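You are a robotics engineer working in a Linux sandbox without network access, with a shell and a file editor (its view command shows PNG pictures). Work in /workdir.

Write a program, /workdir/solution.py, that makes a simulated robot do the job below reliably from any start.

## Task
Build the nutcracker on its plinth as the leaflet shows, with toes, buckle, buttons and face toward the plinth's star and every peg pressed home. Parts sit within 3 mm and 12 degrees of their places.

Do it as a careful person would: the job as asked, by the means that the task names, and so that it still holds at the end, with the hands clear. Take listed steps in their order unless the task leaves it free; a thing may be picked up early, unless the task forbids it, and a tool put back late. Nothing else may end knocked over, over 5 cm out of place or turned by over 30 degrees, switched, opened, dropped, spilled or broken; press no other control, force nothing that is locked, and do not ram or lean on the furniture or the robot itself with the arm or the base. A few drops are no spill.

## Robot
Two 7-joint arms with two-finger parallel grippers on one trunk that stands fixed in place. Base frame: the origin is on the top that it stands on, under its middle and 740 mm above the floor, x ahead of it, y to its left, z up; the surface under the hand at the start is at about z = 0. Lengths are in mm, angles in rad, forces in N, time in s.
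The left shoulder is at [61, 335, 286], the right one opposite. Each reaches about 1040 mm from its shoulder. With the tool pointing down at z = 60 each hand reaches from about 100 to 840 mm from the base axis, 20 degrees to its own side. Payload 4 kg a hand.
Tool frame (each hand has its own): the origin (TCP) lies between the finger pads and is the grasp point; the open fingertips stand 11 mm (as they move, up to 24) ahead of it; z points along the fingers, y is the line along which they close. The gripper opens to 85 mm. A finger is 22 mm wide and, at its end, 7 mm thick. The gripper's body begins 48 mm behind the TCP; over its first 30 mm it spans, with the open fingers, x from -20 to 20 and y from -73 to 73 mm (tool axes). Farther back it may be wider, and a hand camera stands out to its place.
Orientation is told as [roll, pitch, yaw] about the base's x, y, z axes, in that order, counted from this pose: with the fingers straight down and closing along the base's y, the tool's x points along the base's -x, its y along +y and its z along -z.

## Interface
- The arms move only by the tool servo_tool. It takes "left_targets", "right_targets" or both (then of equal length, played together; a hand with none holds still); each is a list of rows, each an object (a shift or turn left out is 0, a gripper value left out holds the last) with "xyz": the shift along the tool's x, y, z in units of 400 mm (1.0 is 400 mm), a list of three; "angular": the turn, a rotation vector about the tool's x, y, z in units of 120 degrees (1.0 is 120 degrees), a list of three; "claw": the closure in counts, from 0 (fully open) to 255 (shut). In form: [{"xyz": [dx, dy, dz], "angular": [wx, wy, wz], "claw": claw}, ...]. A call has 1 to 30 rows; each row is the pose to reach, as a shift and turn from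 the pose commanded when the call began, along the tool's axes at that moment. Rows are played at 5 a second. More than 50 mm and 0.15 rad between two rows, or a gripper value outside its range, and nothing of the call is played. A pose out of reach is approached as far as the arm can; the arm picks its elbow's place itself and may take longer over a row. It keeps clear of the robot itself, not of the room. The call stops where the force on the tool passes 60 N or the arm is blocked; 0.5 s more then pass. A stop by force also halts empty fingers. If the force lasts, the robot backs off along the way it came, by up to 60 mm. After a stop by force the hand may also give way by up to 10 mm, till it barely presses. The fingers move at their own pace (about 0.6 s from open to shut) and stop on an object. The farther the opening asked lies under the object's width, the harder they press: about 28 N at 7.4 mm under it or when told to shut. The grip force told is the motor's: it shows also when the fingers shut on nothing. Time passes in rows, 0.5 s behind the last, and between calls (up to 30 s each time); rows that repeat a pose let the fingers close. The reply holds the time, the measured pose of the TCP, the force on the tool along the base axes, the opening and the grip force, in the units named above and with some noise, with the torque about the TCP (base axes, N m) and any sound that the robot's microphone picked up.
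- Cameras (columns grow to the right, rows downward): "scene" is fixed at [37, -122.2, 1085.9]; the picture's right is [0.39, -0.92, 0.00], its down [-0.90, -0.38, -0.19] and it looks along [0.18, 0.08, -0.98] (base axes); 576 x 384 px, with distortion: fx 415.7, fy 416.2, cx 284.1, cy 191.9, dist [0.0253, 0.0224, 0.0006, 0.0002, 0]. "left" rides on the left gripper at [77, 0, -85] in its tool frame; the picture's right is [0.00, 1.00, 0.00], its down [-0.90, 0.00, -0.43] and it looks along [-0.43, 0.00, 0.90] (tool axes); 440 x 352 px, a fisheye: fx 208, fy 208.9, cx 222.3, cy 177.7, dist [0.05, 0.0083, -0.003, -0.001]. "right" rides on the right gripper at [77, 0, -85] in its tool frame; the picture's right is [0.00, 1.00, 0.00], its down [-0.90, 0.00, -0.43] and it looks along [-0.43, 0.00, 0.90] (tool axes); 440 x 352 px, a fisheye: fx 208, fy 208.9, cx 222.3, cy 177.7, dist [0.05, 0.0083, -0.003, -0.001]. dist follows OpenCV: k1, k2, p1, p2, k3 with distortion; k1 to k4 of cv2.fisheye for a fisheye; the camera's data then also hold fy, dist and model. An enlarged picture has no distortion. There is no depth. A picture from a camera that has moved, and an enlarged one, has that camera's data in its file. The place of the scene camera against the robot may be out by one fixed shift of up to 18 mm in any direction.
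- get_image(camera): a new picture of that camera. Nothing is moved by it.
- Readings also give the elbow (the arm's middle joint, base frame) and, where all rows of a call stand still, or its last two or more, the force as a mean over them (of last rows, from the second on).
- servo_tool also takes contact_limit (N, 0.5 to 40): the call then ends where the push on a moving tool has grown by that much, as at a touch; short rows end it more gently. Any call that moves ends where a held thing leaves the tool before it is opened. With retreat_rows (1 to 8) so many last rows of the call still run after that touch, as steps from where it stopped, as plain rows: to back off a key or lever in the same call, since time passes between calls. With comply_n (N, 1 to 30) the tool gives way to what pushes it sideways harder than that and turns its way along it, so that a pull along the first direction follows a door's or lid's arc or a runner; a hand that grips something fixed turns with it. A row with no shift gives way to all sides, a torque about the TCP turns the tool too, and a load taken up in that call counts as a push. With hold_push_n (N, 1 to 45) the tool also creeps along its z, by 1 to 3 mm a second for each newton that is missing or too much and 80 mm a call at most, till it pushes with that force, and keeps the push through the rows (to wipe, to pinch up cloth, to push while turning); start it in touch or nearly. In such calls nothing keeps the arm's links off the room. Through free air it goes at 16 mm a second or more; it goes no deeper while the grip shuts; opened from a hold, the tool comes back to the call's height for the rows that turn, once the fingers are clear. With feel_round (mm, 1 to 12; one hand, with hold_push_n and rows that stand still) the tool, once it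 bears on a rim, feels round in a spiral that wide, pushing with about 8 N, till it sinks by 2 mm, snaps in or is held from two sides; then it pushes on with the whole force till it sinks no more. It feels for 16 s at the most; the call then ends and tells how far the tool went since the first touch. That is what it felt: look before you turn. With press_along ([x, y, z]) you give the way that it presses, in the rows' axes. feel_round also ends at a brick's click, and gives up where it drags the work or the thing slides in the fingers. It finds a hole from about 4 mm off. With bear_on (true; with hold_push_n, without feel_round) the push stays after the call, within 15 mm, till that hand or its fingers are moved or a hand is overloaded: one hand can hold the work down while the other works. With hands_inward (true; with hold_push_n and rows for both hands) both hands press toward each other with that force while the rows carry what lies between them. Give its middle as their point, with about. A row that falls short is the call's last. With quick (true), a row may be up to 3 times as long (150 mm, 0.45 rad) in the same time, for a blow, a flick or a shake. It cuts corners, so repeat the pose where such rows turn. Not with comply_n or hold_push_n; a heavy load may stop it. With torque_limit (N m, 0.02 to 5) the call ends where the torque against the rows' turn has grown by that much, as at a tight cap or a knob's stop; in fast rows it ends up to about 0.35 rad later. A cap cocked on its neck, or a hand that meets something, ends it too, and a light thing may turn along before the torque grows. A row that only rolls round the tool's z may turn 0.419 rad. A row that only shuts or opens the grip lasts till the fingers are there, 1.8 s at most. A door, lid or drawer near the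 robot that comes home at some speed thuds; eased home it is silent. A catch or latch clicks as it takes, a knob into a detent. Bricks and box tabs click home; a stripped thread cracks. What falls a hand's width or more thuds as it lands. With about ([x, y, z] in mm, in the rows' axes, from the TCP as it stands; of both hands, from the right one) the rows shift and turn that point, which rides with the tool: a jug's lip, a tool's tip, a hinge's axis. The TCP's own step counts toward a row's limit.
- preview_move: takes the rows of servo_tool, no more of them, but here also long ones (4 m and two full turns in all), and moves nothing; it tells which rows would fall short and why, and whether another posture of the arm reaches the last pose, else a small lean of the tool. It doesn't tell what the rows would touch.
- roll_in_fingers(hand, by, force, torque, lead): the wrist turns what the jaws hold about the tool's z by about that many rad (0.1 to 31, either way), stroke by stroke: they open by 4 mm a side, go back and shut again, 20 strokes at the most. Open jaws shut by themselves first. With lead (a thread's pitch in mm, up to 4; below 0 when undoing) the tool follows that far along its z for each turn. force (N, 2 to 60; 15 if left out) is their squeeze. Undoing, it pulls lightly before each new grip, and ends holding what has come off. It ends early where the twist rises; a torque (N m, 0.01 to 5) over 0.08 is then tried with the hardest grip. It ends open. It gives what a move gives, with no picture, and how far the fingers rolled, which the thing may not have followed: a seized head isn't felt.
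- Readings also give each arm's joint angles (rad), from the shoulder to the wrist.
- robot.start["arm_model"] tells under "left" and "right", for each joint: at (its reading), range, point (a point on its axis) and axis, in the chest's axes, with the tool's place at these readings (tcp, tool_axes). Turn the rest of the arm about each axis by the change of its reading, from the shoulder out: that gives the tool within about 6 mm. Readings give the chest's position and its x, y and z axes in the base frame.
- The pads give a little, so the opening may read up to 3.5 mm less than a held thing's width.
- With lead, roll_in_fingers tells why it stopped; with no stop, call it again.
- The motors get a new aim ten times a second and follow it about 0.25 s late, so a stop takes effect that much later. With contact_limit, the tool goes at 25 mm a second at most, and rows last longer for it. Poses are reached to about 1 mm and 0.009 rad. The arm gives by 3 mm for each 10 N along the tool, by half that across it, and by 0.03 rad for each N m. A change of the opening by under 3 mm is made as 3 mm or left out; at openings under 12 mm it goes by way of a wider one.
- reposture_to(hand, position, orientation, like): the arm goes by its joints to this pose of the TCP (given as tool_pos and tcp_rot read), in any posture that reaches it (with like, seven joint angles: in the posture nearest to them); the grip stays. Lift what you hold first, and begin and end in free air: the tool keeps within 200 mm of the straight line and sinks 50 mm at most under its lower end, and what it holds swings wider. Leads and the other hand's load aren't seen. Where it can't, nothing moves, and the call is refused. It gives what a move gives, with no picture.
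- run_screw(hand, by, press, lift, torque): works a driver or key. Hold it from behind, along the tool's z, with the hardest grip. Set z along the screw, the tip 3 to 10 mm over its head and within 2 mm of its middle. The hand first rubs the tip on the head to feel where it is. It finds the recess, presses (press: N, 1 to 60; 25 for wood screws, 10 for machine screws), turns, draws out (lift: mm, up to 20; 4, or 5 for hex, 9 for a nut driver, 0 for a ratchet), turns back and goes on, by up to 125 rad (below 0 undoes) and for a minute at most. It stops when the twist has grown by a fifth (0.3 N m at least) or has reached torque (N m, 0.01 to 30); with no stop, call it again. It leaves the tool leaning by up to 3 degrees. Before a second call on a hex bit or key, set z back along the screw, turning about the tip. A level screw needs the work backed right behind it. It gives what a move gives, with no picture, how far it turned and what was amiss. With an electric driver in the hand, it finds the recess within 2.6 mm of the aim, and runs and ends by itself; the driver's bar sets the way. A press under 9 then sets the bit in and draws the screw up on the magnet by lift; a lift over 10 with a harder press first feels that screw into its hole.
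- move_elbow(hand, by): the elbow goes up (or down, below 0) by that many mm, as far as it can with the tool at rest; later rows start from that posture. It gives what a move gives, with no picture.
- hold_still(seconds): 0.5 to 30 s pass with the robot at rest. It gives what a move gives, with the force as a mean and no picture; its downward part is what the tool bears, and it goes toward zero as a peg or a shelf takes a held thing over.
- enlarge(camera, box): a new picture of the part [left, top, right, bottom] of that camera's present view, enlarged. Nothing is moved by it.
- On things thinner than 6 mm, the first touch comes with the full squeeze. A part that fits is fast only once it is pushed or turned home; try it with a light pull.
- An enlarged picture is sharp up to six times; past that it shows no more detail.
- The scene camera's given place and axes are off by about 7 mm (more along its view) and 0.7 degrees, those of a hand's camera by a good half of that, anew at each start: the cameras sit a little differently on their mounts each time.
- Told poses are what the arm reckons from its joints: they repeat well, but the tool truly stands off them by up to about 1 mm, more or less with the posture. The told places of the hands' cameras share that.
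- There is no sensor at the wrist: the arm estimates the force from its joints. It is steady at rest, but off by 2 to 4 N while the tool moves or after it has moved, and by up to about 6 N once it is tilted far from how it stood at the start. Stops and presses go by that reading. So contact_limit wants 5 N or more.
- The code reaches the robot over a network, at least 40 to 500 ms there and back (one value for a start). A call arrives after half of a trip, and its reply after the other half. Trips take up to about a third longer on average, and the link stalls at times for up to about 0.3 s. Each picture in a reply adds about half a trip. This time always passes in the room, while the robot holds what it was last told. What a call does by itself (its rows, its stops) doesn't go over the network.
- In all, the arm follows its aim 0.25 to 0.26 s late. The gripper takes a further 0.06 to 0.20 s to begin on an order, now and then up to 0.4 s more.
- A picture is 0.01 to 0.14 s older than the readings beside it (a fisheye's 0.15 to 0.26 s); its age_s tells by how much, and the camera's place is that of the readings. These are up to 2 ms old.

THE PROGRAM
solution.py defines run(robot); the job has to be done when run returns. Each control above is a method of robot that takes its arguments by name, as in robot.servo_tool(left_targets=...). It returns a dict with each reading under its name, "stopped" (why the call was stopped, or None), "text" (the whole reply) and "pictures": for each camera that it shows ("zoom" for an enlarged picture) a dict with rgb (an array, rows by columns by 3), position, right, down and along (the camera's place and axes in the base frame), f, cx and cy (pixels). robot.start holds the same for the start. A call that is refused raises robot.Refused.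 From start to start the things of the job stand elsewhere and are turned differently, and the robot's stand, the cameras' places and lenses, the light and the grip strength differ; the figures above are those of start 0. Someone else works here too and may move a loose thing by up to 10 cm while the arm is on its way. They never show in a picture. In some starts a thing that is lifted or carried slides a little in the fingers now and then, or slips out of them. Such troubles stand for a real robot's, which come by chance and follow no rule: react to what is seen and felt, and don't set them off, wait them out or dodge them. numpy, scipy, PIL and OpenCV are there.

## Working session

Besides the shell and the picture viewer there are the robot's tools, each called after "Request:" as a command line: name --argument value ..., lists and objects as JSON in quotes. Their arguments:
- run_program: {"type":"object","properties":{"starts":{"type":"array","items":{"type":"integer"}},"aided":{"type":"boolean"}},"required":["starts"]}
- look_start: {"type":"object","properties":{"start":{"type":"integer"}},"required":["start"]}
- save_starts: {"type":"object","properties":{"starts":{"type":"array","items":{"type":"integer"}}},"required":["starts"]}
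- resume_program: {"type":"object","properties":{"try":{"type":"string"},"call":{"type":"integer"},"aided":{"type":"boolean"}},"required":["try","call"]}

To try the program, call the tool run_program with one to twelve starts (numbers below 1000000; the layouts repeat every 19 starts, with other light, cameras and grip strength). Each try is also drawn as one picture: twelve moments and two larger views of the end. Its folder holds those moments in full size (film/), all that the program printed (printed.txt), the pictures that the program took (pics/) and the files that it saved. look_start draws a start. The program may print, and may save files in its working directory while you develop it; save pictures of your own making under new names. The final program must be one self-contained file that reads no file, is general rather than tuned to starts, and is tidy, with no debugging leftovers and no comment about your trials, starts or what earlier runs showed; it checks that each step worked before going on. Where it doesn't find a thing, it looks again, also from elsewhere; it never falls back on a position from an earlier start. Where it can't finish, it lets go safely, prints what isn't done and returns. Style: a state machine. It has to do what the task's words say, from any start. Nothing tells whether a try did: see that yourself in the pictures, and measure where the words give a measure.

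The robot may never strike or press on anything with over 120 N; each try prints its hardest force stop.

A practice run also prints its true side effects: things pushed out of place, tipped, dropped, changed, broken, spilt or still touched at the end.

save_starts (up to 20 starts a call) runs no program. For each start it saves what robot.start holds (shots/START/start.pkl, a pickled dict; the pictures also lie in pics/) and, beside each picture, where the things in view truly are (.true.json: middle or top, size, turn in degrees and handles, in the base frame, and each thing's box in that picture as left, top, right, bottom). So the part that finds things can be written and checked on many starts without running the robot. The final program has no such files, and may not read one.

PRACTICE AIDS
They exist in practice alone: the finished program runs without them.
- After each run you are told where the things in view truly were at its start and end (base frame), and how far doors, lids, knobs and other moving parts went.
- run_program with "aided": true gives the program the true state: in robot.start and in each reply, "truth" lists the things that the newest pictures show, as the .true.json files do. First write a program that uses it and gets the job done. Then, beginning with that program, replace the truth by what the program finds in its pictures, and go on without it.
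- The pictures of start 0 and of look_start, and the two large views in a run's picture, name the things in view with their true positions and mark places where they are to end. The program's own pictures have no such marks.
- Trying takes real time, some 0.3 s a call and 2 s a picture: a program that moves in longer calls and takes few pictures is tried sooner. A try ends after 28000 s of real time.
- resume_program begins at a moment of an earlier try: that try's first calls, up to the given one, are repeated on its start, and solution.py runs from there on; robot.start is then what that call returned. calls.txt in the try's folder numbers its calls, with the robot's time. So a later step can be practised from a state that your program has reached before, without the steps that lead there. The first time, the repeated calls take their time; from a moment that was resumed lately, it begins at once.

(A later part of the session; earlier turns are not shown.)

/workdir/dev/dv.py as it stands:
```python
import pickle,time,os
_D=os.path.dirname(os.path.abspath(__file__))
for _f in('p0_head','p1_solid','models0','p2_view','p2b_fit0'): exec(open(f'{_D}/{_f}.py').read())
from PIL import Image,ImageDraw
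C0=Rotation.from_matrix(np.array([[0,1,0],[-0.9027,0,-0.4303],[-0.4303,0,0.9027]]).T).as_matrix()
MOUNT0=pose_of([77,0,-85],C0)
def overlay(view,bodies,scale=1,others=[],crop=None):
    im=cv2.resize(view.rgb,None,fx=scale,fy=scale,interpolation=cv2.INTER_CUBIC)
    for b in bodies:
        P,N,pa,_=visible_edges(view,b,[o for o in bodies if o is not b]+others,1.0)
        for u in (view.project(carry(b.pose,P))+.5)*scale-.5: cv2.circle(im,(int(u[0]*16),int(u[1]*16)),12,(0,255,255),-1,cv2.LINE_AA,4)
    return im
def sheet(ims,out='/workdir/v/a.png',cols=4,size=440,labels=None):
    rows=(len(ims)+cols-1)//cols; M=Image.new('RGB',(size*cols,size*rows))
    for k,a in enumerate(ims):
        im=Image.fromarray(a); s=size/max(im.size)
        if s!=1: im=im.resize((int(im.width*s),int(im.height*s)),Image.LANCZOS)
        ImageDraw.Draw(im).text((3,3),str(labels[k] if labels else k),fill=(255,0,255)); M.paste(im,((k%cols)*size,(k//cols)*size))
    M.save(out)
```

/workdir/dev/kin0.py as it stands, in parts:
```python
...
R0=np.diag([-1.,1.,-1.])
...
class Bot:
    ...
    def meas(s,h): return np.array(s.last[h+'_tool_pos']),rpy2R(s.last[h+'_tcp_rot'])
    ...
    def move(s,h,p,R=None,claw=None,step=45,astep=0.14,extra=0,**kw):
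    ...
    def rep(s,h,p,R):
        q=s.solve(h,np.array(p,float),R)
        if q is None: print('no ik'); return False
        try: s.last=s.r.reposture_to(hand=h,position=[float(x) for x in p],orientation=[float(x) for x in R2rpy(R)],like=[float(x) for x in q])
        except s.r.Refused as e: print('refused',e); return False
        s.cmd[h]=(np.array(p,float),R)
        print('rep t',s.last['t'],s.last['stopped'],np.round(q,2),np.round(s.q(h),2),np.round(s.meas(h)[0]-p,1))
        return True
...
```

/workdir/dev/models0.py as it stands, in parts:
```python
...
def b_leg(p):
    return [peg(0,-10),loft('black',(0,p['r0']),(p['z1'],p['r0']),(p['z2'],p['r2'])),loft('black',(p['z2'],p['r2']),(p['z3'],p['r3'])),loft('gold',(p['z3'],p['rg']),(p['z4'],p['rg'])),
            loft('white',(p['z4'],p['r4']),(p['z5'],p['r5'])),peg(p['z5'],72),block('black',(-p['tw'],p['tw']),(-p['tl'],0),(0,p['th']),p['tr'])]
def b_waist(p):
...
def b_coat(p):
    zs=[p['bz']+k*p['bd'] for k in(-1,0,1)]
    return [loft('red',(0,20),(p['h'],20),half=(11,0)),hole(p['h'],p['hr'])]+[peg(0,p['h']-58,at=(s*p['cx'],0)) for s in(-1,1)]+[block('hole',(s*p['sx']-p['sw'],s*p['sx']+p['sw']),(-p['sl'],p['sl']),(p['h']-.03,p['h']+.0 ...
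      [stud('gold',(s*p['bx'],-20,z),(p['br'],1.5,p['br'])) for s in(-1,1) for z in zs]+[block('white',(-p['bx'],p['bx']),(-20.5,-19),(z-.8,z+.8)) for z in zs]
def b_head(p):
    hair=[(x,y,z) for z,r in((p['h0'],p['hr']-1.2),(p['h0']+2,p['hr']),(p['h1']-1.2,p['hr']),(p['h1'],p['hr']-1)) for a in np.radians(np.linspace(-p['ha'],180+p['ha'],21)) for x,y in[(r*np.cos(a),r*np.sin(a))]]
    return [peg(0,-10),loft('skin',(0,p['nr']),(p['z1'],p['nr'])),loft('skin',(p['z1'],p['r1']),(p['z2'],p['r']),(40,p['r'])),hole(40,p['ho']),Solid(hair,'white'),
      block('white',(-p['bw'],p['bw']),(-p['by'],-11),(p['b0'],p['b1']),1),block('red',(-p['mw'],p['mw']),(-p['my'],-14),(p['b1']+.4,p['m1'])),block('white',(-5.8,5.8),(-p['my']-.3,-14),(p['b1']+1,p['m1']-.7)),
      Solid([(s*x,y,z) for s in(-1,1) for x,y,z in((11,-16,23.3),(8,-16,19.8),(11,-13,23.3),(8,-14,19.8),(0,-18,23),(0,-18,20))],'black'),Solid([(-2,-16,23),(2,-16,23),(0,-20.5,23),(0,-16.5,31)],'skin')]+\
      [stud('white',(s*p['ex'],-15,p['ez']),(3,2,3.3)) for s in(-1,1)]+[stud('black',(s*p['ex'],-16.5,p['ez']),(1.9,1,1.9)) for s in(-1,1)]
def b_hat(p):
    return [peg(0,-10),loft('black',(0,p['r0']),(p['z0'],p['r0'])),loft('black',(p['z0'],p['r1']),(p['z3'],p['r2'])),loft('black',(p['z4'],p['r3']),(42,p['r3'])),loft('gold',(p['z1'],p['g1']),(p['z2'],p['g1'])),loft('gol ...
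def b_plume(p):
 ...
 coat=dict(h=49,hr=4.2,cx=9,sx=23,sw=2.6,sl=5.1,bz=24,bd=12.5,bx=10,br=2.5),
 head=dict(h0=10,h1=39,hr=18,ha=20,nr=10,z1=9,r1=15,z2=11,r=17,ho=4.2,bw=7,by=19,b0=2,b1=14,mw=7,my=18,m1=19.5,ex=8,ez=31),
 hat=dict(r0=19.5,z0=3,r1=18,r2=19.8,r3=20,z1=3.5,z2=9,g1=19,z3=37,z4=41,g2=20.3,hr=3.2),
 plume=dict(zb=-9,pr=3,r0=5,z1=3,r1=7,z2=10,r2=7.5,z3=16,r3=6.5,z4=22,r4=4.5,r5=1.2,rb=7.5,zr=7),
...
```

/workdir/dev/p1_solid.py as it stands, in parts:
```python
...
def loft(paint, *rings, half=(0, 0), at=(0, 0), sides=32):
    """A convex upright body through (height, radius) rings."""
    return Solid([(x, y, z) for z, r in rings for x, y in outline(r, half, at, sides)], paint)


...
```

View /workdir/v/a.png

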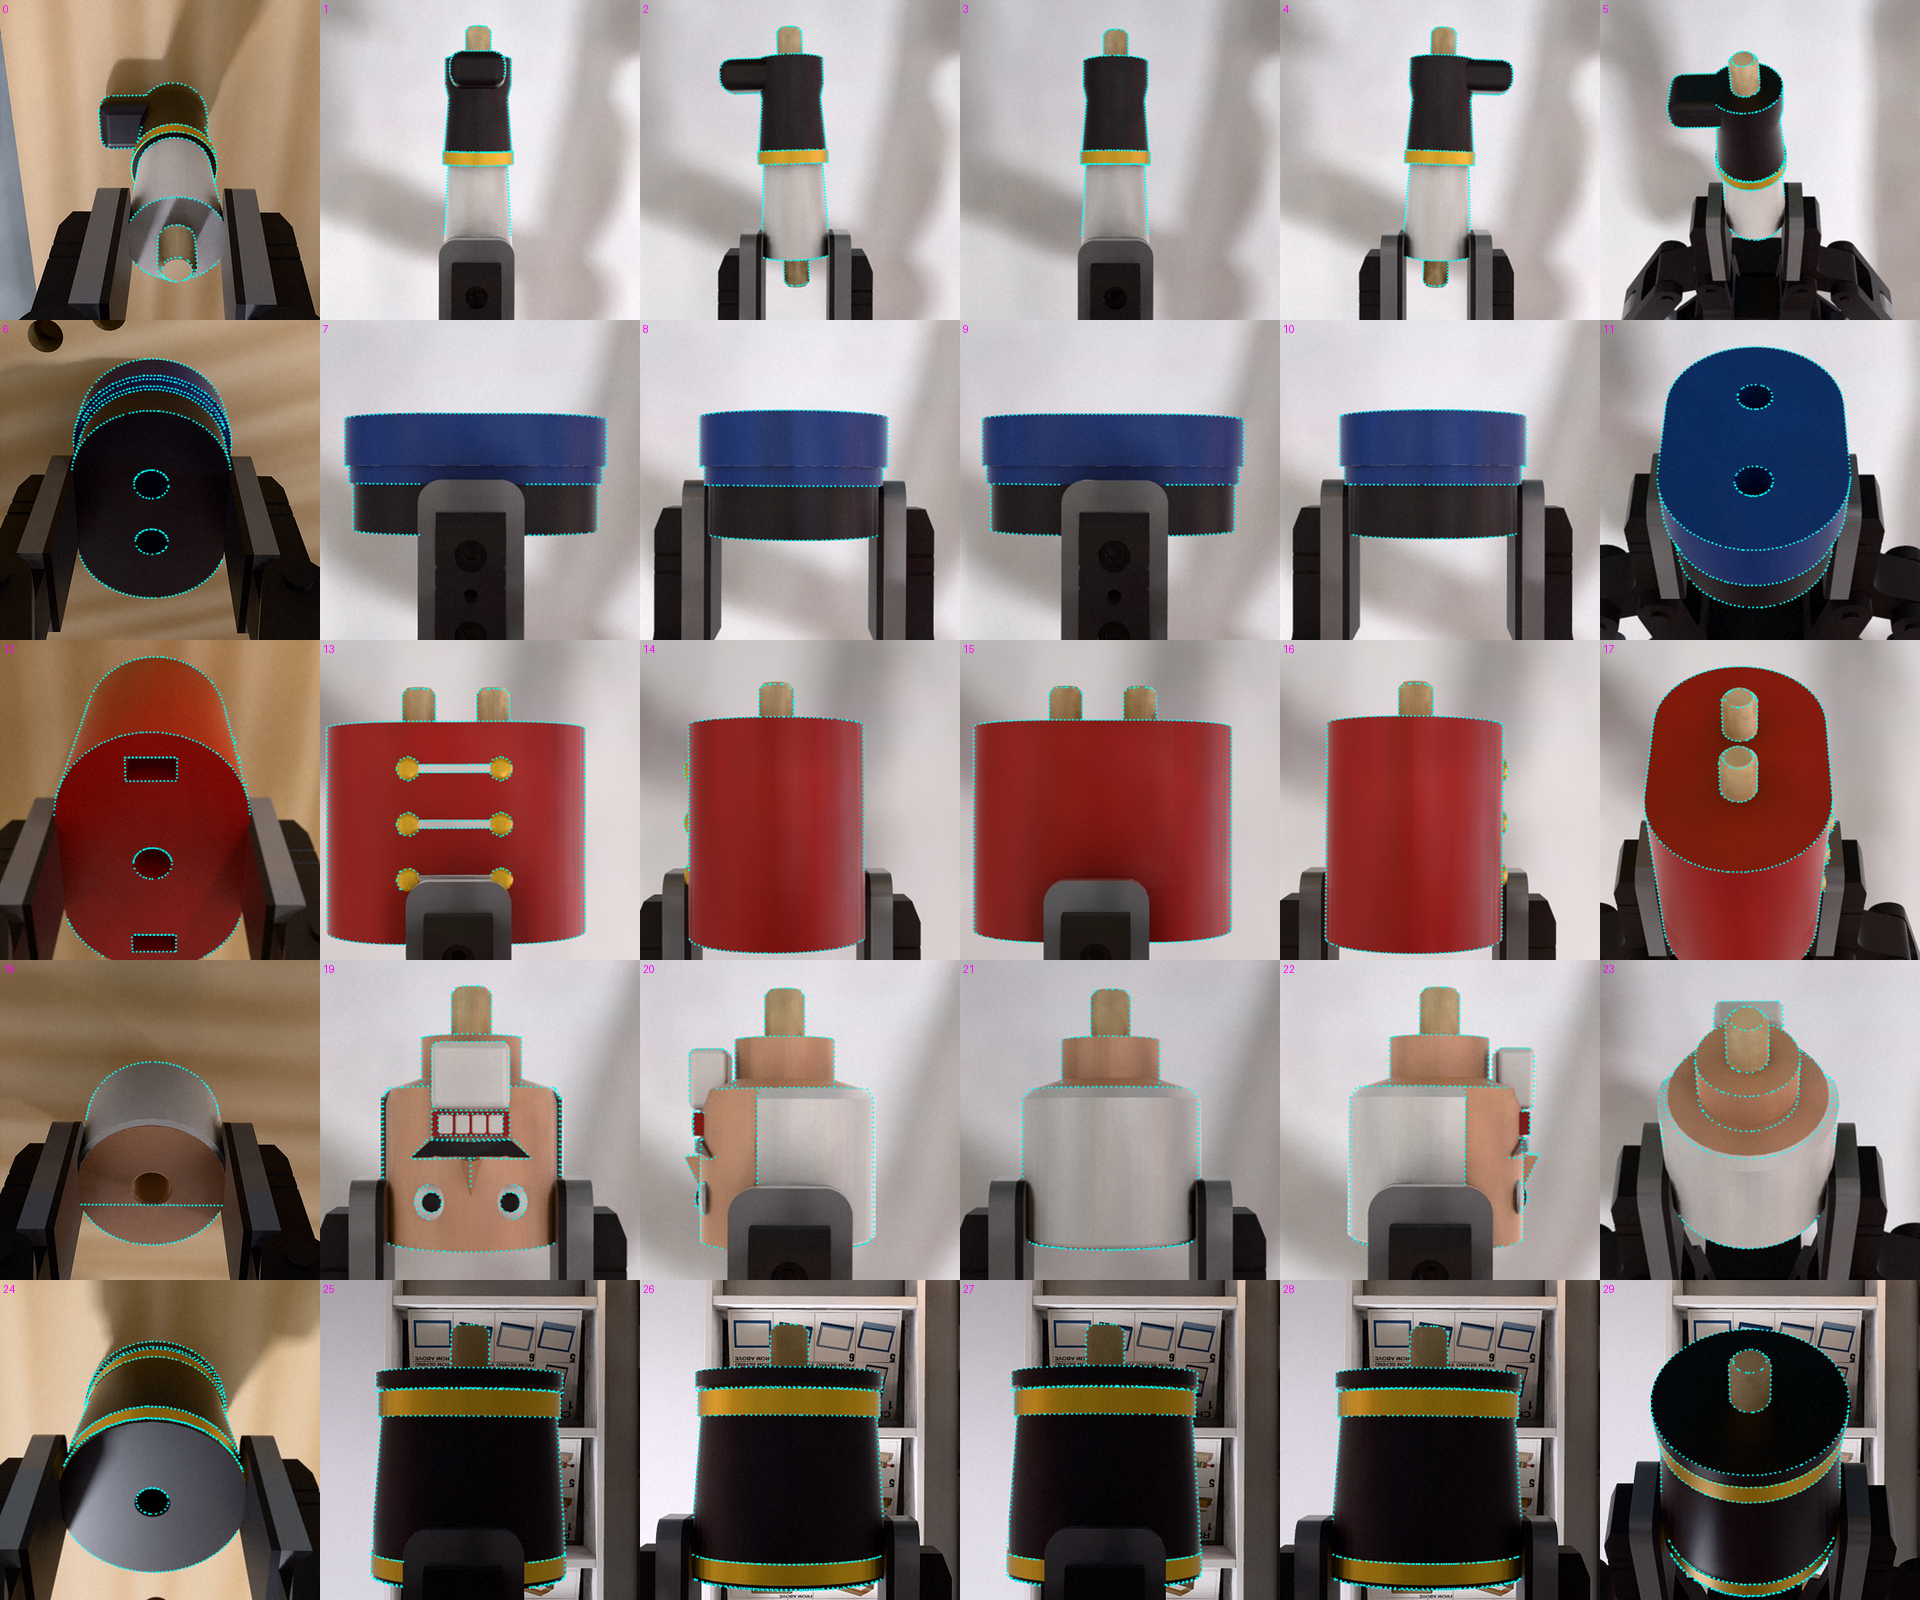

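```bash
cd /workdir/dev; python3 - <<'E'
s=open('models0.py').read()
s=s.replace("peg(p['z5'],72)","peg(p['z5'],p['zt'])").replace("peg(0,p['h']-58,","peg(0,p['pz'],").replace("tr=2.5)","tr=2.5,zt=72)").replace("br=2.5)","br=2.5,pz=-9.5)")
s=s.replace("(p['h1']-1.2,p['hr']),(p['h1'],p['hr']-1))","(p['h1'],p['hr']),(39.9,p['hr']-1))").replace("h1=39,hr=18,ha=20","h1=38.8,hr=18,ha=16")
s=s.replace("loft('black',(p['z4'],p['r3']),(42,p['r3']))","loft('black',(41,p['r3']),(42,p['r3']))").replace("(p['z4'],p['g2'])","(41,p['g2'])").replace("z4=41,g2","g2")
open('models0.py','w').write(s)
E
python3 cal3.py leg,coat,head,hat;  python3 cal3.py plume,drum,straight,bent,staff
```

```text
leg rms [0.1] {'r0': 10.45, 'z1': 7.99, 'z2': 12.9, 'r2': 9.4, 'z3': 29.32, 'r3': 10.86, 'rg': 11.14, 'z4': 33.48, 'r4': 9.43, 'z5': 62.76, 'r5': 11.0, 'tw': 7.89, 'tl': 22.07, 'th': 10.04, 'tr': 3.43, 'zt': 72.8}
coat rms [0.11 0.11] {'h': 48.66, 'hr': 4.11, 'cx': 9.03, 'sx': 22.99, 'sw': 2.62, 'sl': 5.09, 'bz': 22.43, 'bd': 12.15, 'bx': 10.09, 'br': 2.54, 'pz': -9.97}
head rms [0.16 0.17] {'h0': 9.98, 'h1': 39.61, 'hr': 17.97, 'ha': 15.59, 'nr': 9.95, 'z1': 9.95, 'r1': 15.09, 'z2': 11.5, 'r': 16.93, 'ho': 4.35, 'bw': 6.99, 'by': 18.51, 'b0': 2.12, 'b1': 14.05, 'mw': 6.97, 'my': 17.59, 'm1': 19.66, 'ex': 7.2, 'ez': 31.09}
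hat rms [0.1] {'r0': 19.35, 'z0': 3.5, 'r1': 17.85, 'r2': 20.22, 'r3': 19.94, 'z1': 3.92, 'z2': 9.04, 'g1': 18.91, 'z3': 36.95, 'g2': 20.24, 'hr': 3.7}
plume rms [0.11] {'zb': -8.82, 'pr': 2.97, 'r0': 4.66, 'z1': 3.05, 'r1': 7.54, 'z2': 10.01, 'r2': 7.25, 'z3': 16.36, 'r3': 7.14, 'z4': 22.5, 'r4': 5.12, 'r5': 1.27, 'rb': 7.52, 'zr': 7.14}
drum rms [0.2] {'r': 15.04, 'z1': 4.24, 'z2': 21.79, 'z3': 25.96, 'rb': 14.81, 'rw': 13.72}
straight rms [0.1] {'e0': -7.02, 'eh': 5.93, 'er': 1.91, 'tw': 2.55, 'tl': 4.99, 'td': 11.45, 'ax': 17.84, 'r0': 8.4, 'z1': -36.89, 'r1': 7.07, 'rc': 7.41, 'z2': -42.04, 'w0': 4.99, 'z3': -45.03, 'z4': -49.85, 'w1': 6.82, 'w2': 3.81}
bent rms [0.11 0.14] {'e0': -6.95, 'eh': 5.77, 'er': 1.85, 'tw': 2.54, 'tl': 4.96, 'td': 11.44, 'ax': 17.86, 'r0': 8.44, 'z1': -41.82, 'r1': 6.92, 'fw': 5.45, 'fl': 18.42, 'fz': -31.15, 'h0': -43.01, 'h1': -30.96, 'hr': 8.99, 'hy': -27.04, 'ho': 5.12}
staff rms [0.21] {'r': 3.38, 'z1': 149.62, 'r1': 4.82, 'z2': 153.23, 'z3': 163, 'r4': 1.5}
```

View /workdir/v/a.png

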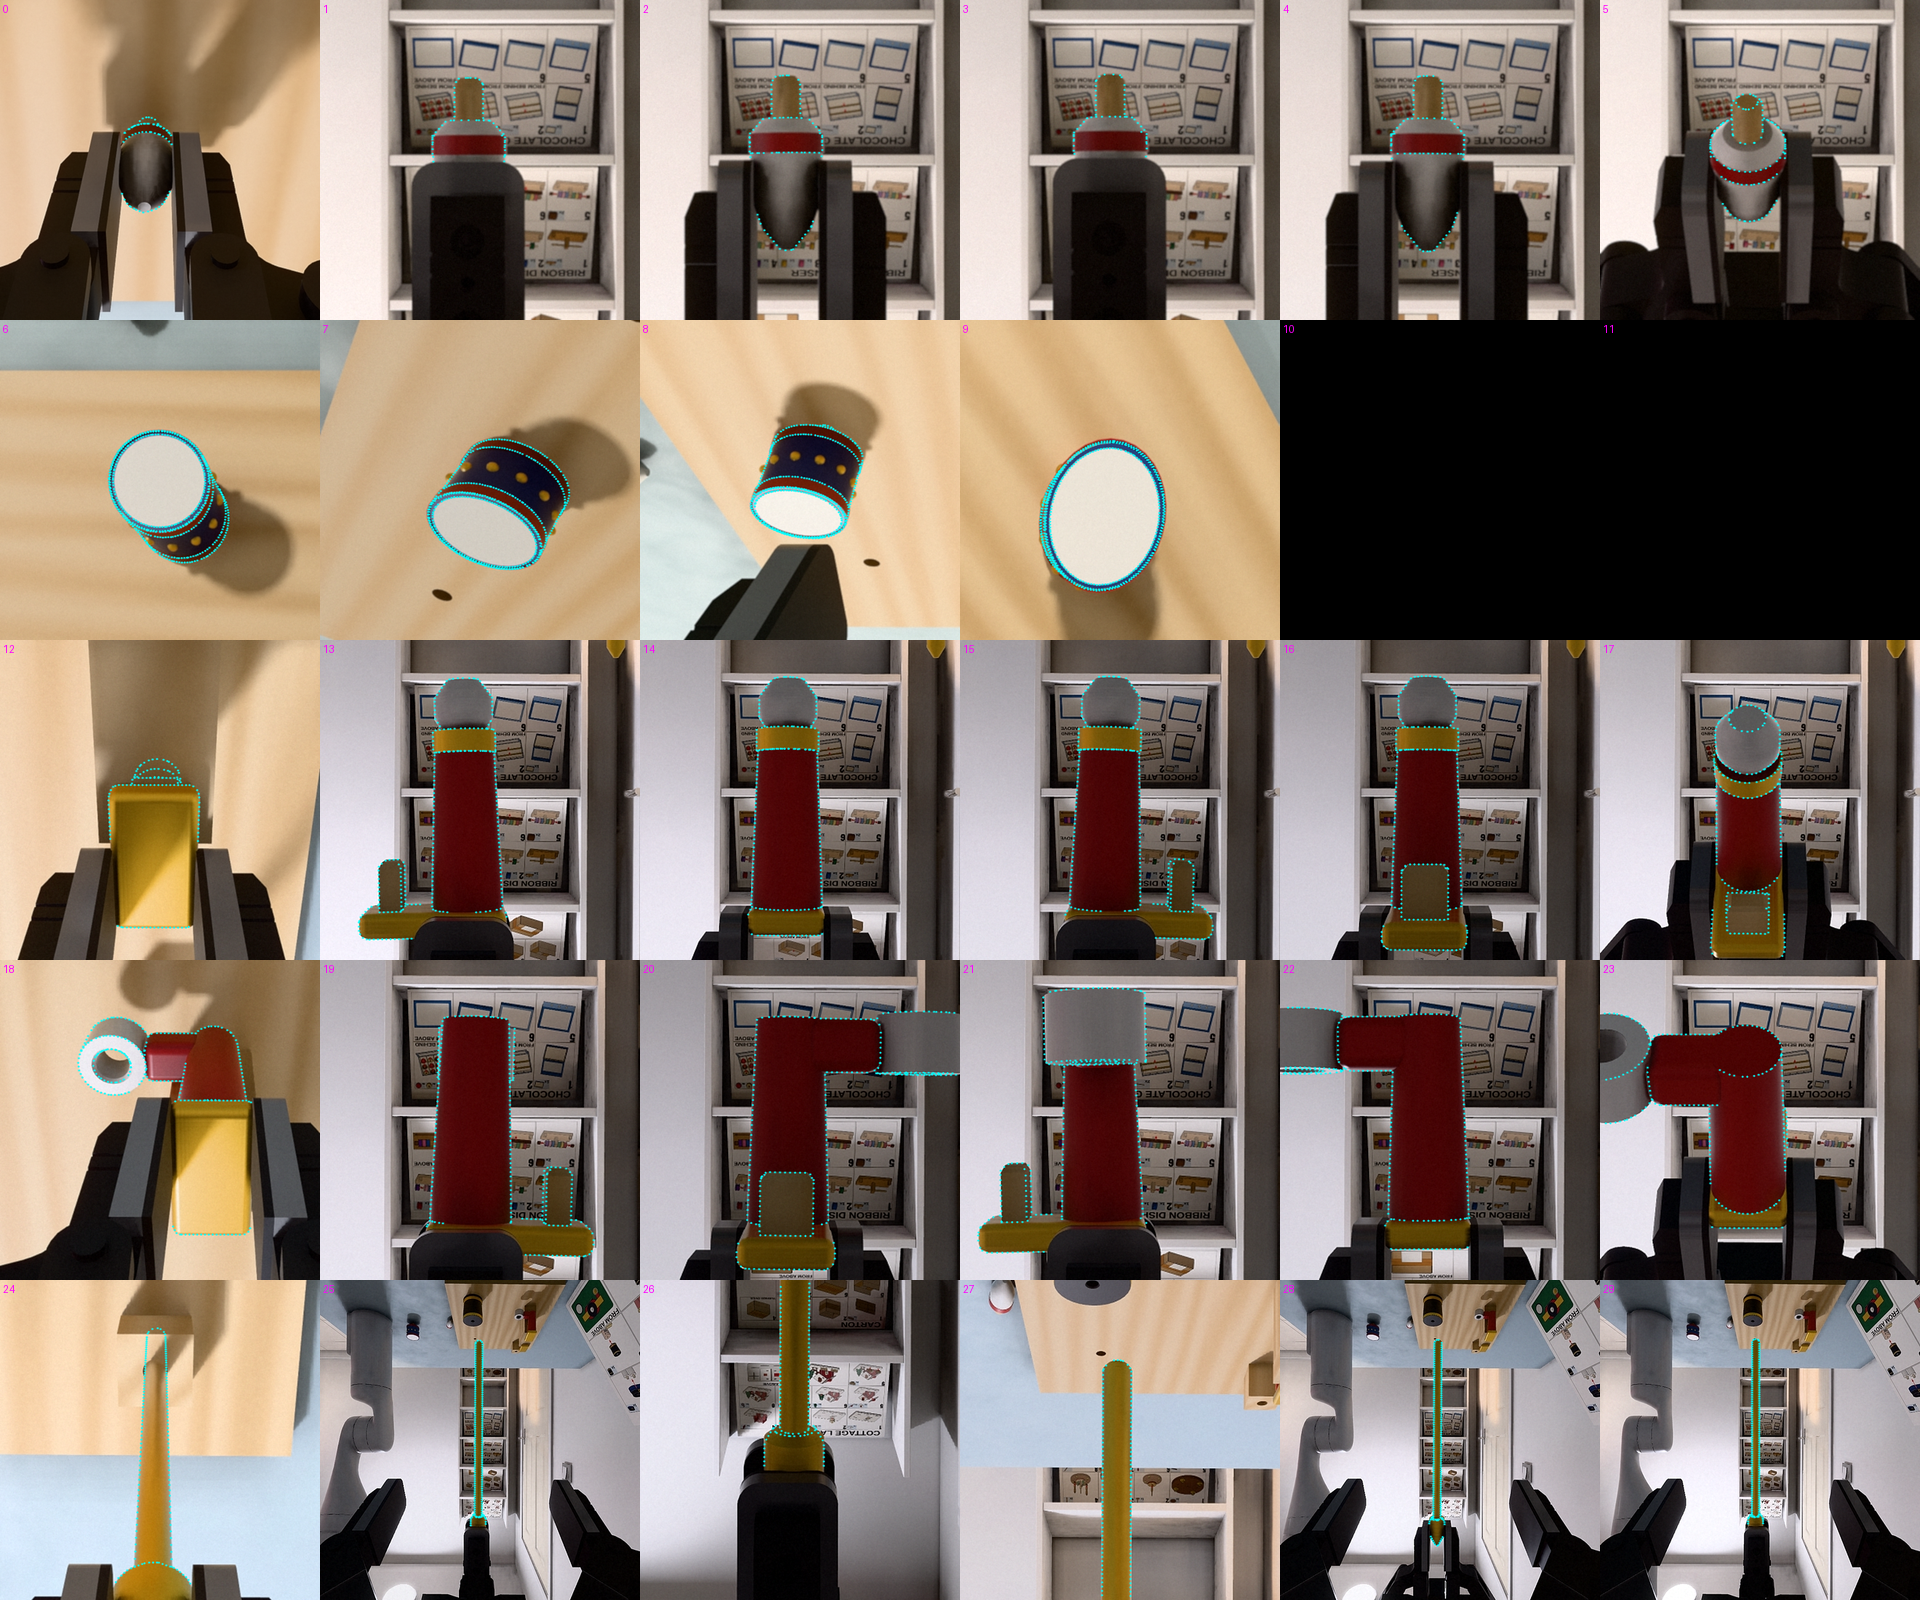

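```bash
cd /workdir
cat dev/kin0.py > solution.py; cat >> solution.py <<'E'
def rz(a): return Rot.from_euler('z',a,degrees=True).as_matrix()
def short(r,h): return f"t={r['t']} p={r[h+'_tool_pos']} F={r[h+'_force']} w={r[h+'_grip_width']} stop={(r['stopped'] or '')[:60]}"
def run(robot):
    b=Bot(robot); h='left'
    def leg(): 
        r=robot.get_image(camera='left'); print('   truth',[(t['name'],t['centre'],t['yaw'],t['tilt']) for t in r['truth'] if t['name'] in('plinth','booted leg')])
    b.move('right',[350,-400,400])
    R=rz(-180)@R0; c=np.array([315.5,285,0])
    b.rep(h,c+[0,0,330],R); b.move(h,c+[0,0,120],claw=100); b.move(h,c+[0,0,80],step=10,extra=1)
    r=b.move(h,c+[0,0,80],claw=255,extra=3); print(r['text'])
    b.move(h,c+[0,0,200])
    P=np.array([346.25,-24.86,0])+rz(-169)@[13,12,0]; R=rz(-180-79)@R0
    b.move(h,P+[0,0,200],R); z0=80+9
    for off in (0,0.7,-0.7,1.4,-1.4,2.2):
        Q=P+[off,0,0]
        b.move(h,Q+[0,0,z0+14],extra=2); r=robot.hold_still(seconds=.5); print('off',off,short(r,h),np.round(Q,1))
        r=b.move(h,Q+[0,0,z0-4],step=2,contact_limit=8); print('    ',short(r,h)); r=robot.hold_still(seconds=.5); b.last=r; print('    ',short(r,h))
        b.move(h,[*b.cmd[h][0][:2],z0+14],step=5)
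    b.move(h,P+[3,0,z0+12],extra=2)
    r=robot.servo_tool(left_targets=[{}]*5,hold_push_n=10,feel_round=5); b.last=r; b.cmd[h]=b.meas(h); print(r['text'].split('right_tool')[0],r['text'].split('right_elbow')[1],r['stopped'])
    for k in range(16):
        r=b.move(h,b.cmd[h][0]-[0,0,1],extra=2); print('push',short(r,h),[l for l in r['text'].split('\n') if 'sound' in l or 'click' in l or 'heard' in l])
        if abs(r[h+'_force'][2])>48 or r['stopped']: break
    leg()
    for k in range(22):
        r=b.move(h,b.cmd[h][0]+[0,0,1.5],extra=2); print('pull',short(r,h))
    leg()
E
```

```text
(no output)
```

Request:
run_program --starts '[15]' --aided true

```text
start 15: the program ran to its end; ended at 129 s after 79 calls; force stops 0; side effects: nutcracker leg is still touched; picture: runs/007_start15/film.png
truly, at the start (base frame, mm): plinth middle [347.0, -26.0, 12.0], turned -169.0 degrees; belted waist middle [380.0, 176.0, 28.0], turned -20.0 degrees; bent arm middle [422.0, -241.0, 54.0], turned -90.0 degrees; straight arm middle [435.0, -309.0, 49.0], turned -90.0 degrees; long staff middle [436.0, -415.0, 96.0], turned -90.0 degrees; booted leg middle [174.0, 147.0, 10.0], turned 150.0 degrees; booted leg middle [310.0, 285.0, 46.0], turned -90.0 degrees; buttoned coat middle [543.0, 260.0, 20.0], turned -103.0 degrees; bearded head middle [425.0, 330.0, 30.0], turned -90.0 degrees; tall hat middle [315.0, -230.0, 31.0], turned -90.0 degrees; hat plume middle [253.0, -331.0, 8.0], turned 158.0 degrees; toy drum middle [157.0, -343.0, 18.0], turned 113.0 degrees; head board middle [375.0, -320.0, 37.0], turned -90.0 degrees; nutcracker leaflet middle [611.0, -48.0, 133.0], turned -90.0 degrees; body board middle [375.0, 250.0, 8.0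], turned -90.0 degrees
truly, at the end (base frame, mm): plinth middle [347.0, -26.0, 12.0], turned -169.0 degrees; belted waist middle [380.0, 176.0, 28.0], turned -20.0 degrees; bent arm middle [422.0, -241.0, 54.0], turned -90.0 degrees; straight arm middle [435.0, -309.0, 49.0], turned -90.0 degrees; long staff middle [436.0, -415.0, 96.0], turned -90.0 degrees; booted leg middle [174.0, 147.0, 10.0], turned 150.0 degrees; booted leg middle [342.0, -27.0, 83.0], turned -159.0 degrees; buttoned coat middle [543.0, 260.0, 20.0], turned -103.0 degrees; bearded head middle [425.0, 330.0, 30.0], turned -90.0 degrees; tall hat middle [315.0, -230.0, 31.0], turned -90.0 degrees; hat plume middle [253.0, -331.0, 8.0], turned 158.0 degrees; toy drum middle [157.0, -343.0, 18.0], turned 113.0 degrees; nutcracker leaflet middle [611.0, -48.0, 133.0], turned -90.0 degrees; head board middle [375.0, -320.0, 37.0], turned -90.0 degrees; body board middle [375.0, 250.0, 8.0], turned -90.0 degrees
] w=21.2 stop= []
push t=89.0 p=[342.9, -40.1, 92.5] F=[-6.0, -2.4, 19.0] w=21.2 stop= []
push t=90.3 p=[343.0, -40.0, 92.0] F=[-7.0, -2.5, 19.4] w=21.2 stop= []
push t=91.6 p=[342.5, -40.2, 91.0] F=[-6.4, -1.6, 20.6] w=21.2 stop= []
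push t=92.9 p=[342.9, -40.2, 90.9] F=[-6.8, -1.9, 22.1] w=21.2 stop= []
push t=94.2 p=[342.6, -40.5, 90.7] F=[-6.6, -1.8, 24.3] w=21.2 stop= []
push t=95.5 p=[342.7, -40.4, 90.7] F=[-6.9, -2.1, 26.3] w=21.2 stop= []
push t=96.8 p=[342.8, -40.5, 90.6] F=[-7.2, -1.8, 28.2] w=21.2 stop= []
push t=98.1 p=[342.8, -40.7, 90.5] F=[-7.5, -1.6, 30.1] w=21.2 stop= []
push t=99.4 p=[343.0, -40.9, 90.4] F=[-7.7, -1.2, 32.1] w=21.2 stop= []
   truth [('plinth', [347.0, -26.0, 12.0], -169.0, 0), ('booted leg', [174.0, 147.0, 10.0], 150.0, 89), ('booted leg', [340.0, -32.0, 66.0], -158.0, 9)]
pull t=101.0 p=[343.1, -40.8, 90.4] F=[-7.2, -1.7, 28.4] w=21.2 stop=
pull t=102.4 p=[343.1, -40.8, 90.4] F=[-7.1, -2.0, 26.4] w=21.2 stop=
pull t=103.7 p=[343.1, -40.6, 90.4] F=[-6.5, -2.7, 22.5] w=21.2 stop=
pull t=105.0 p=[343.1, -40.5, 90.4] F=[-6.2, -3.2, 20.5] w=21.2 stop=
pull t=106.3 p=[343.1, -40.4, 90.5] F=[-5.6, -4.0, 16.6] w=21.2 stop=
pull t=107.6 p=[342.8, -40.3, 90.6] F=[-5.4, -4.4, 14.8] w=21.2 stop=
pull t=108.9 p=[342.7, -39.5, 90.6] F=[-4.4, -4.0, 10.8] w=21.2 stop=
pull t=110.2 p=[343.1, -38.9, 90.4] F=[-4.2, -2.7, 9.2] w=21.2 stop=
pull t=111.5 p=[344.0, -37.1, 90.7] F=[-2.9, -1.9, 6.0] w=21.2 stop=
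pull t=112.8 p=[344.1, -36.2, 90.7] F=[-1.0, -1.8, 3.9] w=21.2 stop=
pull t=114.1 p=[345.2, -35.5, 91.4] F=[-0.3, -1.8, 1.8] w=21.2 stop=
pull t=115.5 p=[344.9, -35.2, 92.4] F=[-1.3, -0.7, 1.4] w=21.2 stop=
pull t=116.8 p=[345.1, -35.1, 94.4] F=[-0.6, -0.3, -0.3] w=21.2 stop=
pull t=118.2 p=[345.1, -35.2, 96.2] F=[-0.6, -0.3, -0.3] w=21.2 stop=
pull t=119.5 p=[345.0, -35.1, 97.2] F=[-0.5, 0.3, -0.1] w=21.2 stop=
pull t=120.8 p=[345.1, -35.4, 99.0] F=[0.1, 1.6, 2.0] w=21.2 stop=
pull t=122.2 p=[345.0, -35.0, 99.9] F=[-0.3, 0.3, -0.1] w=21.2 stop=
pull t=123.5 p=[345.1, -34.9, 102.0] F=[-0.7, -0.3, 1.6] w=21.2 stop=
pull t=124.9 p=[345.1, -34.8, 102.8] F=[1.2, -1.0, 1.7] w=21.2 stop=
pull t=126.2 p=[345.1, -34.8, 104.7] F=[-0.9, 1.3, -0.2] w=21.2 stop=
pull t=127.5 p=[345.0, -34.8, 106.7] F=[0.5, 0.9, -0.5] w=21.2 stop=
pull t=128.8 p=[345.2, -34.9, 107.5] F=[-0.3, -0.6, 0.0] w=21.2 stop=
   truth [('plinth', [347.0, -26.0, 12.0], -169.0, 0), ('booted leg', [174.0, 147.0, 10.0], 150.0, 89), ('booted leg', [342.0, -27.0, 83.0], -159.0, 7)]
```

```bash
cd /workdir; cat runs/007*/printed.txt | cut -c1-250 | grep -v '^right\|^chest'
```

```text
rep t 10.6 None [ 0.12 -0.11 -0.04  1.89 -0.    1.36 -0.16] [ 0.11 -0.11 -0.06  1.89 -0.    1.36 -0.16] [0.1 0.  0.1]
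t: 15.9
left_tool_pos: [315.5, 285.3, 80.1]
left_tcp_rot: [-0.002, 0.0, -3.14]
left_force: [-0.7, 0.7, 2.8]
left_mean force: [-0.7, 0.75, 2.67]
left_wrist_torque: [-0.09, -0.08, 0.04]
left_grip_width: 21.6
left_gripper_force: 25.8
left_joint angles: [0.131, 0.349, -0.049, 2.416, 0.049, 0.379, -0.223]
left_elbow: [202.9, 316.8, 680.9]
left joints allow a turn about the tool's z of: [4.712, -4.363]
off 0 t=23.1 p=[335.8, -38.6, 103.0] F=[-0.2, -0.3, 0.8] w=21.6 stop= [335.8 -39.1   0. ]
STOP stopped in row 6 (left hand): the force on the tool changed by as much as was asked; the commanded pose now lies on the row's line, as far along as the tool got
     t=25.1 p=[335.2, -39.6, 98.6] F=[0.7, -1.7, -0.4] w=21.6 stop=stopped in row 6 (left hand): the force on the tool changed 
     t=26.3 p=[335.5, -38.7, 98.4] F=[-0.4, -0.4, 0.5] w=21.6 stop=
off 0.7 t=29.7 p=[337.4, -38.6, 102.8] F=[0.4, -0.9, -0.9] w=21.6 stop= [336.5 -39.1   0. ]
STOP stopped in row 5 (left hand): the force on the tool changed by as much as was asked; the commanded pose now lies on the row's line, as far along as the tool got
     t=31.4 p=[336.9, -38.7, 98.5] F=[-1.7, 1.0, 1.2] w=21.6 stop=stopped in row 5 (left hand): the force on the tool changed 
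     t=32.6 p=[337.0, -38.8, 98.5] F=[-1.6, 1.0, 0.9] w=21.6 stop=
off -0.7 t=36.1 p=[334.9, -39.1, 103.1] F=[-1.0, -1.1, 0.3] w=21.6 stop= [335.1 -39.1   0. ]
STOP stopped in row 6 (left hand): the force on the tool changed by as much as was asked; the commanded pose now lies on the row's line, as far along as the tool got
     t=37.9 p=[335.1, -39.6, 98.6] F=[0.0, -0.1, 0.9] w=21.6 stop=stopped in row 6 (left hand): the force on the tool changed 
     t=39.1 p=[335.0, -39.4, 98.6] F=[-0.3, 0.1, 0.8] w=21.6 stop=
off 1.4 t=42.5 p=[336.7, -38.6, 102.4] F=[-0.4, 1.1, 1.1] w=21.6 stop= [337.2 -39.1   0. ]
STOP stopped in row 6 (left hand): the force on the tool changed by as much as was asked; the commanded pose now lies on the row's line, as far along as the tool got
     t=44.5 p=[336.9, -39.6, 98.3] F=[0.1, 0.6, 0.5] w=21.6 stop=stopped in row 6 (left hand): the force on the tool changed 
     t=45.8 p=[337.5, -38.6, 98.7] F=[0.8, -0.1, -0.1] w=21.6 stop=
off -1.4 t=49.2 p=[335.3, -38.3, 103.2] F=[-0.7, -0.9, -1.7] w=21.6 stop= [334.4 -39.1   0. ]
STOP stopped in row 5 (left hand): the force on the tool changed by as much as was asked; the commanded pose now lies on the row's line, as far along as the tool got
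     t=50.9 p=[334.2, -38.0, 98.5] F=[-1.1, -1.4, 1.0] w=21.6 stop=stopped in row 5 (left hand): the force on the tool changed 
     t=52.1 p=[334.3, -38.0, 98.5] F=[-1.3, -1.3, 1.0] w=21.6 stop=
off 2.2 t=55.6 p=[338.3, -39.4, 102.8] F=[-0.9, -0.2, 1.3] w=21.6 stop= [338.  -39.1   0. ]
STOP stopped in row 6 (left hand): the force on the tool changed by as much as was asked; the commanded pose now lies on the row's line, as far along as the tool got
     t=57.5 p=[338.9, -40.0, 98.5] F=[0.5, -2.0, 1.8] w=21.6 stop=stopped in row 6 (left hand): the force on the tool changed 
     t=58.7 p=[337.9, -39.3, 98.3] F=[-0.1, -0.3, 1.1] w=21.6 stop=
t: 78.3
left_tool_pos: [341.9, -36.4, 94.5]
left_tcp_rot: [0.01, -0.002, 1.768]
left_force: [-6.0, -0.5, 11.1]
left_mean force: [-0.89, -0.67, 8.51]
left_wrist_torque: [-0.03, 0.27, 0.02]
left_grip_width: 21.2
left_gripper_force: 25.7
left_joint angles: [0.639, 0.665, -0.412, 1.737, 0.333, 0.817, 0.171]
left_elbow: [271.0, 181.0, 618.1]
 : [37.9, -439.0, 691.8]
left joints allow a turn about the tool's z of: [3.491, -4.538]
the left tool went since the first touch: [3.2, 3.0, -3.8]
push t=79.6 p=[342.1, -36.7, 94.5] F=[-5.6, -0.2, 10.5] w=21.2 stop= []
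push t=81.1 p=[342.2, -37.3, 94.4] F=[-5.8, -0.6, 12.0] w=21.2 stop= []
push t=82.4 p=[342.3, -37.3, 94.4] F=[-6.0, -0.3, 13.9] w=21.2 stop= []
push t=83.7 p=[342.4, -37.8, 94.3] F=[-6.2, -1.2, 15.6] w=21.2 stop= []
push t=85.0 p=[342.7, -38.7, 93.9] F=[-5.9, -0.7, 15.8] w=21.2 stop= []
push t=86.3 p=[342.6, -39.1, 93.7] F=[-5.2, -1.9, 18.4] w=21.2 stop= []
push t=87.7 p=[342.7, -39.8, 93.0] F=[-5.9, -2.1, 18.1] w=21.2 stop= []
push t=89.0 p=[342.9, -40.1, 92.5] F=[-6.0, -2.4, 19.0] w=21.2 stop= []
push t=90.3 p=[343.0, -40.0, 92.0] F=[-7.0, -2.5, 19.4] w=21.2 stop= []
push t=91.6 p=[342.5, -40.2, 91.0] F=[-6.4, -1.6, 20.6] w=21.2 stop= []
push t=92.9 p=[342.9, -40.2, 90.9] F=[-6.8, -1.9, 22.1] w=21.2 stop= []
push t=94.2 p=[342.6, -40.5, 90.7] F=[-6.6, -1.8, 24.3] w=21.2 stop= []
push t=95.5 p=[342.7, -40.4, 90.7] F=[-6.9, -2.1, 26.3] w=21.2 stop= []
push t=96.8 p=[342.8, -40.5, 90.6] F=[-7.2, -1.8, 28.2] w=21.2 stop= []
push t=98.1 p=[342.8, -40.7, 90.5] F=[-7.5, -1.6, 30.1] w=21.2 stop= []
push t=99.4 p=[343.0, -40.9, 90.4] F=[-7.7, -1.2, 32.1] w=21.2 stop= []
   truth [('plinth', [347.0, -26.0, 12.0], -169.0, 0), ('booted leg', [174.0, 147.0, 10.0], 150.0, 89), ('booted leg', [340.0, -32.0, 66.0], -158.0, 9)]
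pull t=101.0 p=[343.1, -40.8, 90.4] F=[-7.2, -1.7, 28.4] w=21.2 stop=
pull t=102.4 p=[343.1, -40.8, 90.4] F=[-7.1, -2.0, 26.4] w=21.2 stop=
pull t=103.7 p=[343.1, -40.6, 90.4] F=[-6.5, -2.7, 22.5] w=21.2 stop=
pull t=105.0 p=[343.1, -40.5, 90.4] F=[-6.2, -3.2, 20.5] w=21.2 stop=
pull t=106.3 p=[343.1, -40.4, 90.5] F=[-5.6, -4.0, 16.6] w=21.2 stop=
pull t=107.6 p=[342.8, -40.3, 90.6] F=[-5.4, -4.4, 14.8] w=21.2 stop=
pull t=108.9 p=[342.7, -39.5, 90.6] F=[-4.4, -4.0, 10.8] w=21.2 stop=
pull t=110.2 p=[343.1, -38.9, 90.4] F=[-4.2, -2.7, 9.2] w=21.2 stop=
pull t=111.5 p=[344.0, -37.1, 90.7] F=[-2.9, -1.9, 6.0] w=21.2 stop=
pull t=112.8 p=[344.1, -36.2, 90.7] F=[-1.0, -1.8, 3.9] w=21.2 stop=
pull t=114.1 p=[345.2, -35.5, 91.4] F=[-0.3, -1.8, 1.8] w=21.2 stop=
pull t=115.5 p=[344.9, -35.2, 92.4] F=[-1.3, -0.7, 1.4] w=21.2 stop=
pull t=116.8 p=[345.1, -35.1, 94.4] F=[-0.6, -0.3, -0.3] w=21.2 stop=
pull t=118.2 p=[345.1, -35.2, 96.2] F=[-0.6, -0.3, -0.3] w=21.2 stop=
pull t=119.5 p=[345.0, -35.1, 97.2] F=[-0.5, 0.3, -0.1] w=21.2 stop=
pull t=120.8 p=[345.1, -35.4, 99.0] F=[0.1, 1.6, 2.0] w=21.2 stop=
pull t=122.2 p=[345.0, -35.0, 99.9] F=[-0.3, 0.3, -0.1] w=21.2 stop=
pull t=123.5 p=[345.1, -34.9, 102.0] F=[-0.7, -0.3, 1.6] w=21.2 stop=
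pull t=124.9 p=[345.1, -34.8, 102.8] F=[1.2, -1.0, 1.7] w=21.2 stop=
pull t=126.2 p=[345.1, -34.8, 104.7] F=[-0.9, 1.3, -0.2] w=21.2 stop=
pull t=127.5 p=[345.0, -34.8, 106.7] F=[0.5, 0.9, -0.5] w=21.2 stop=
pull t=128.8 p=[345.2, -34.9, 107.5] F=[-0.3, -0.6, 0.0] w=21.2 stop=
   truth [('plinth', [347.0, -26.0, 12.0], -169.0, 0), ('booted leg', [174.0, 147.0, 10.0], 150.0, 89), ('booted leg', [342.0, -27.0, 83.0], -159.0, 7)]
```

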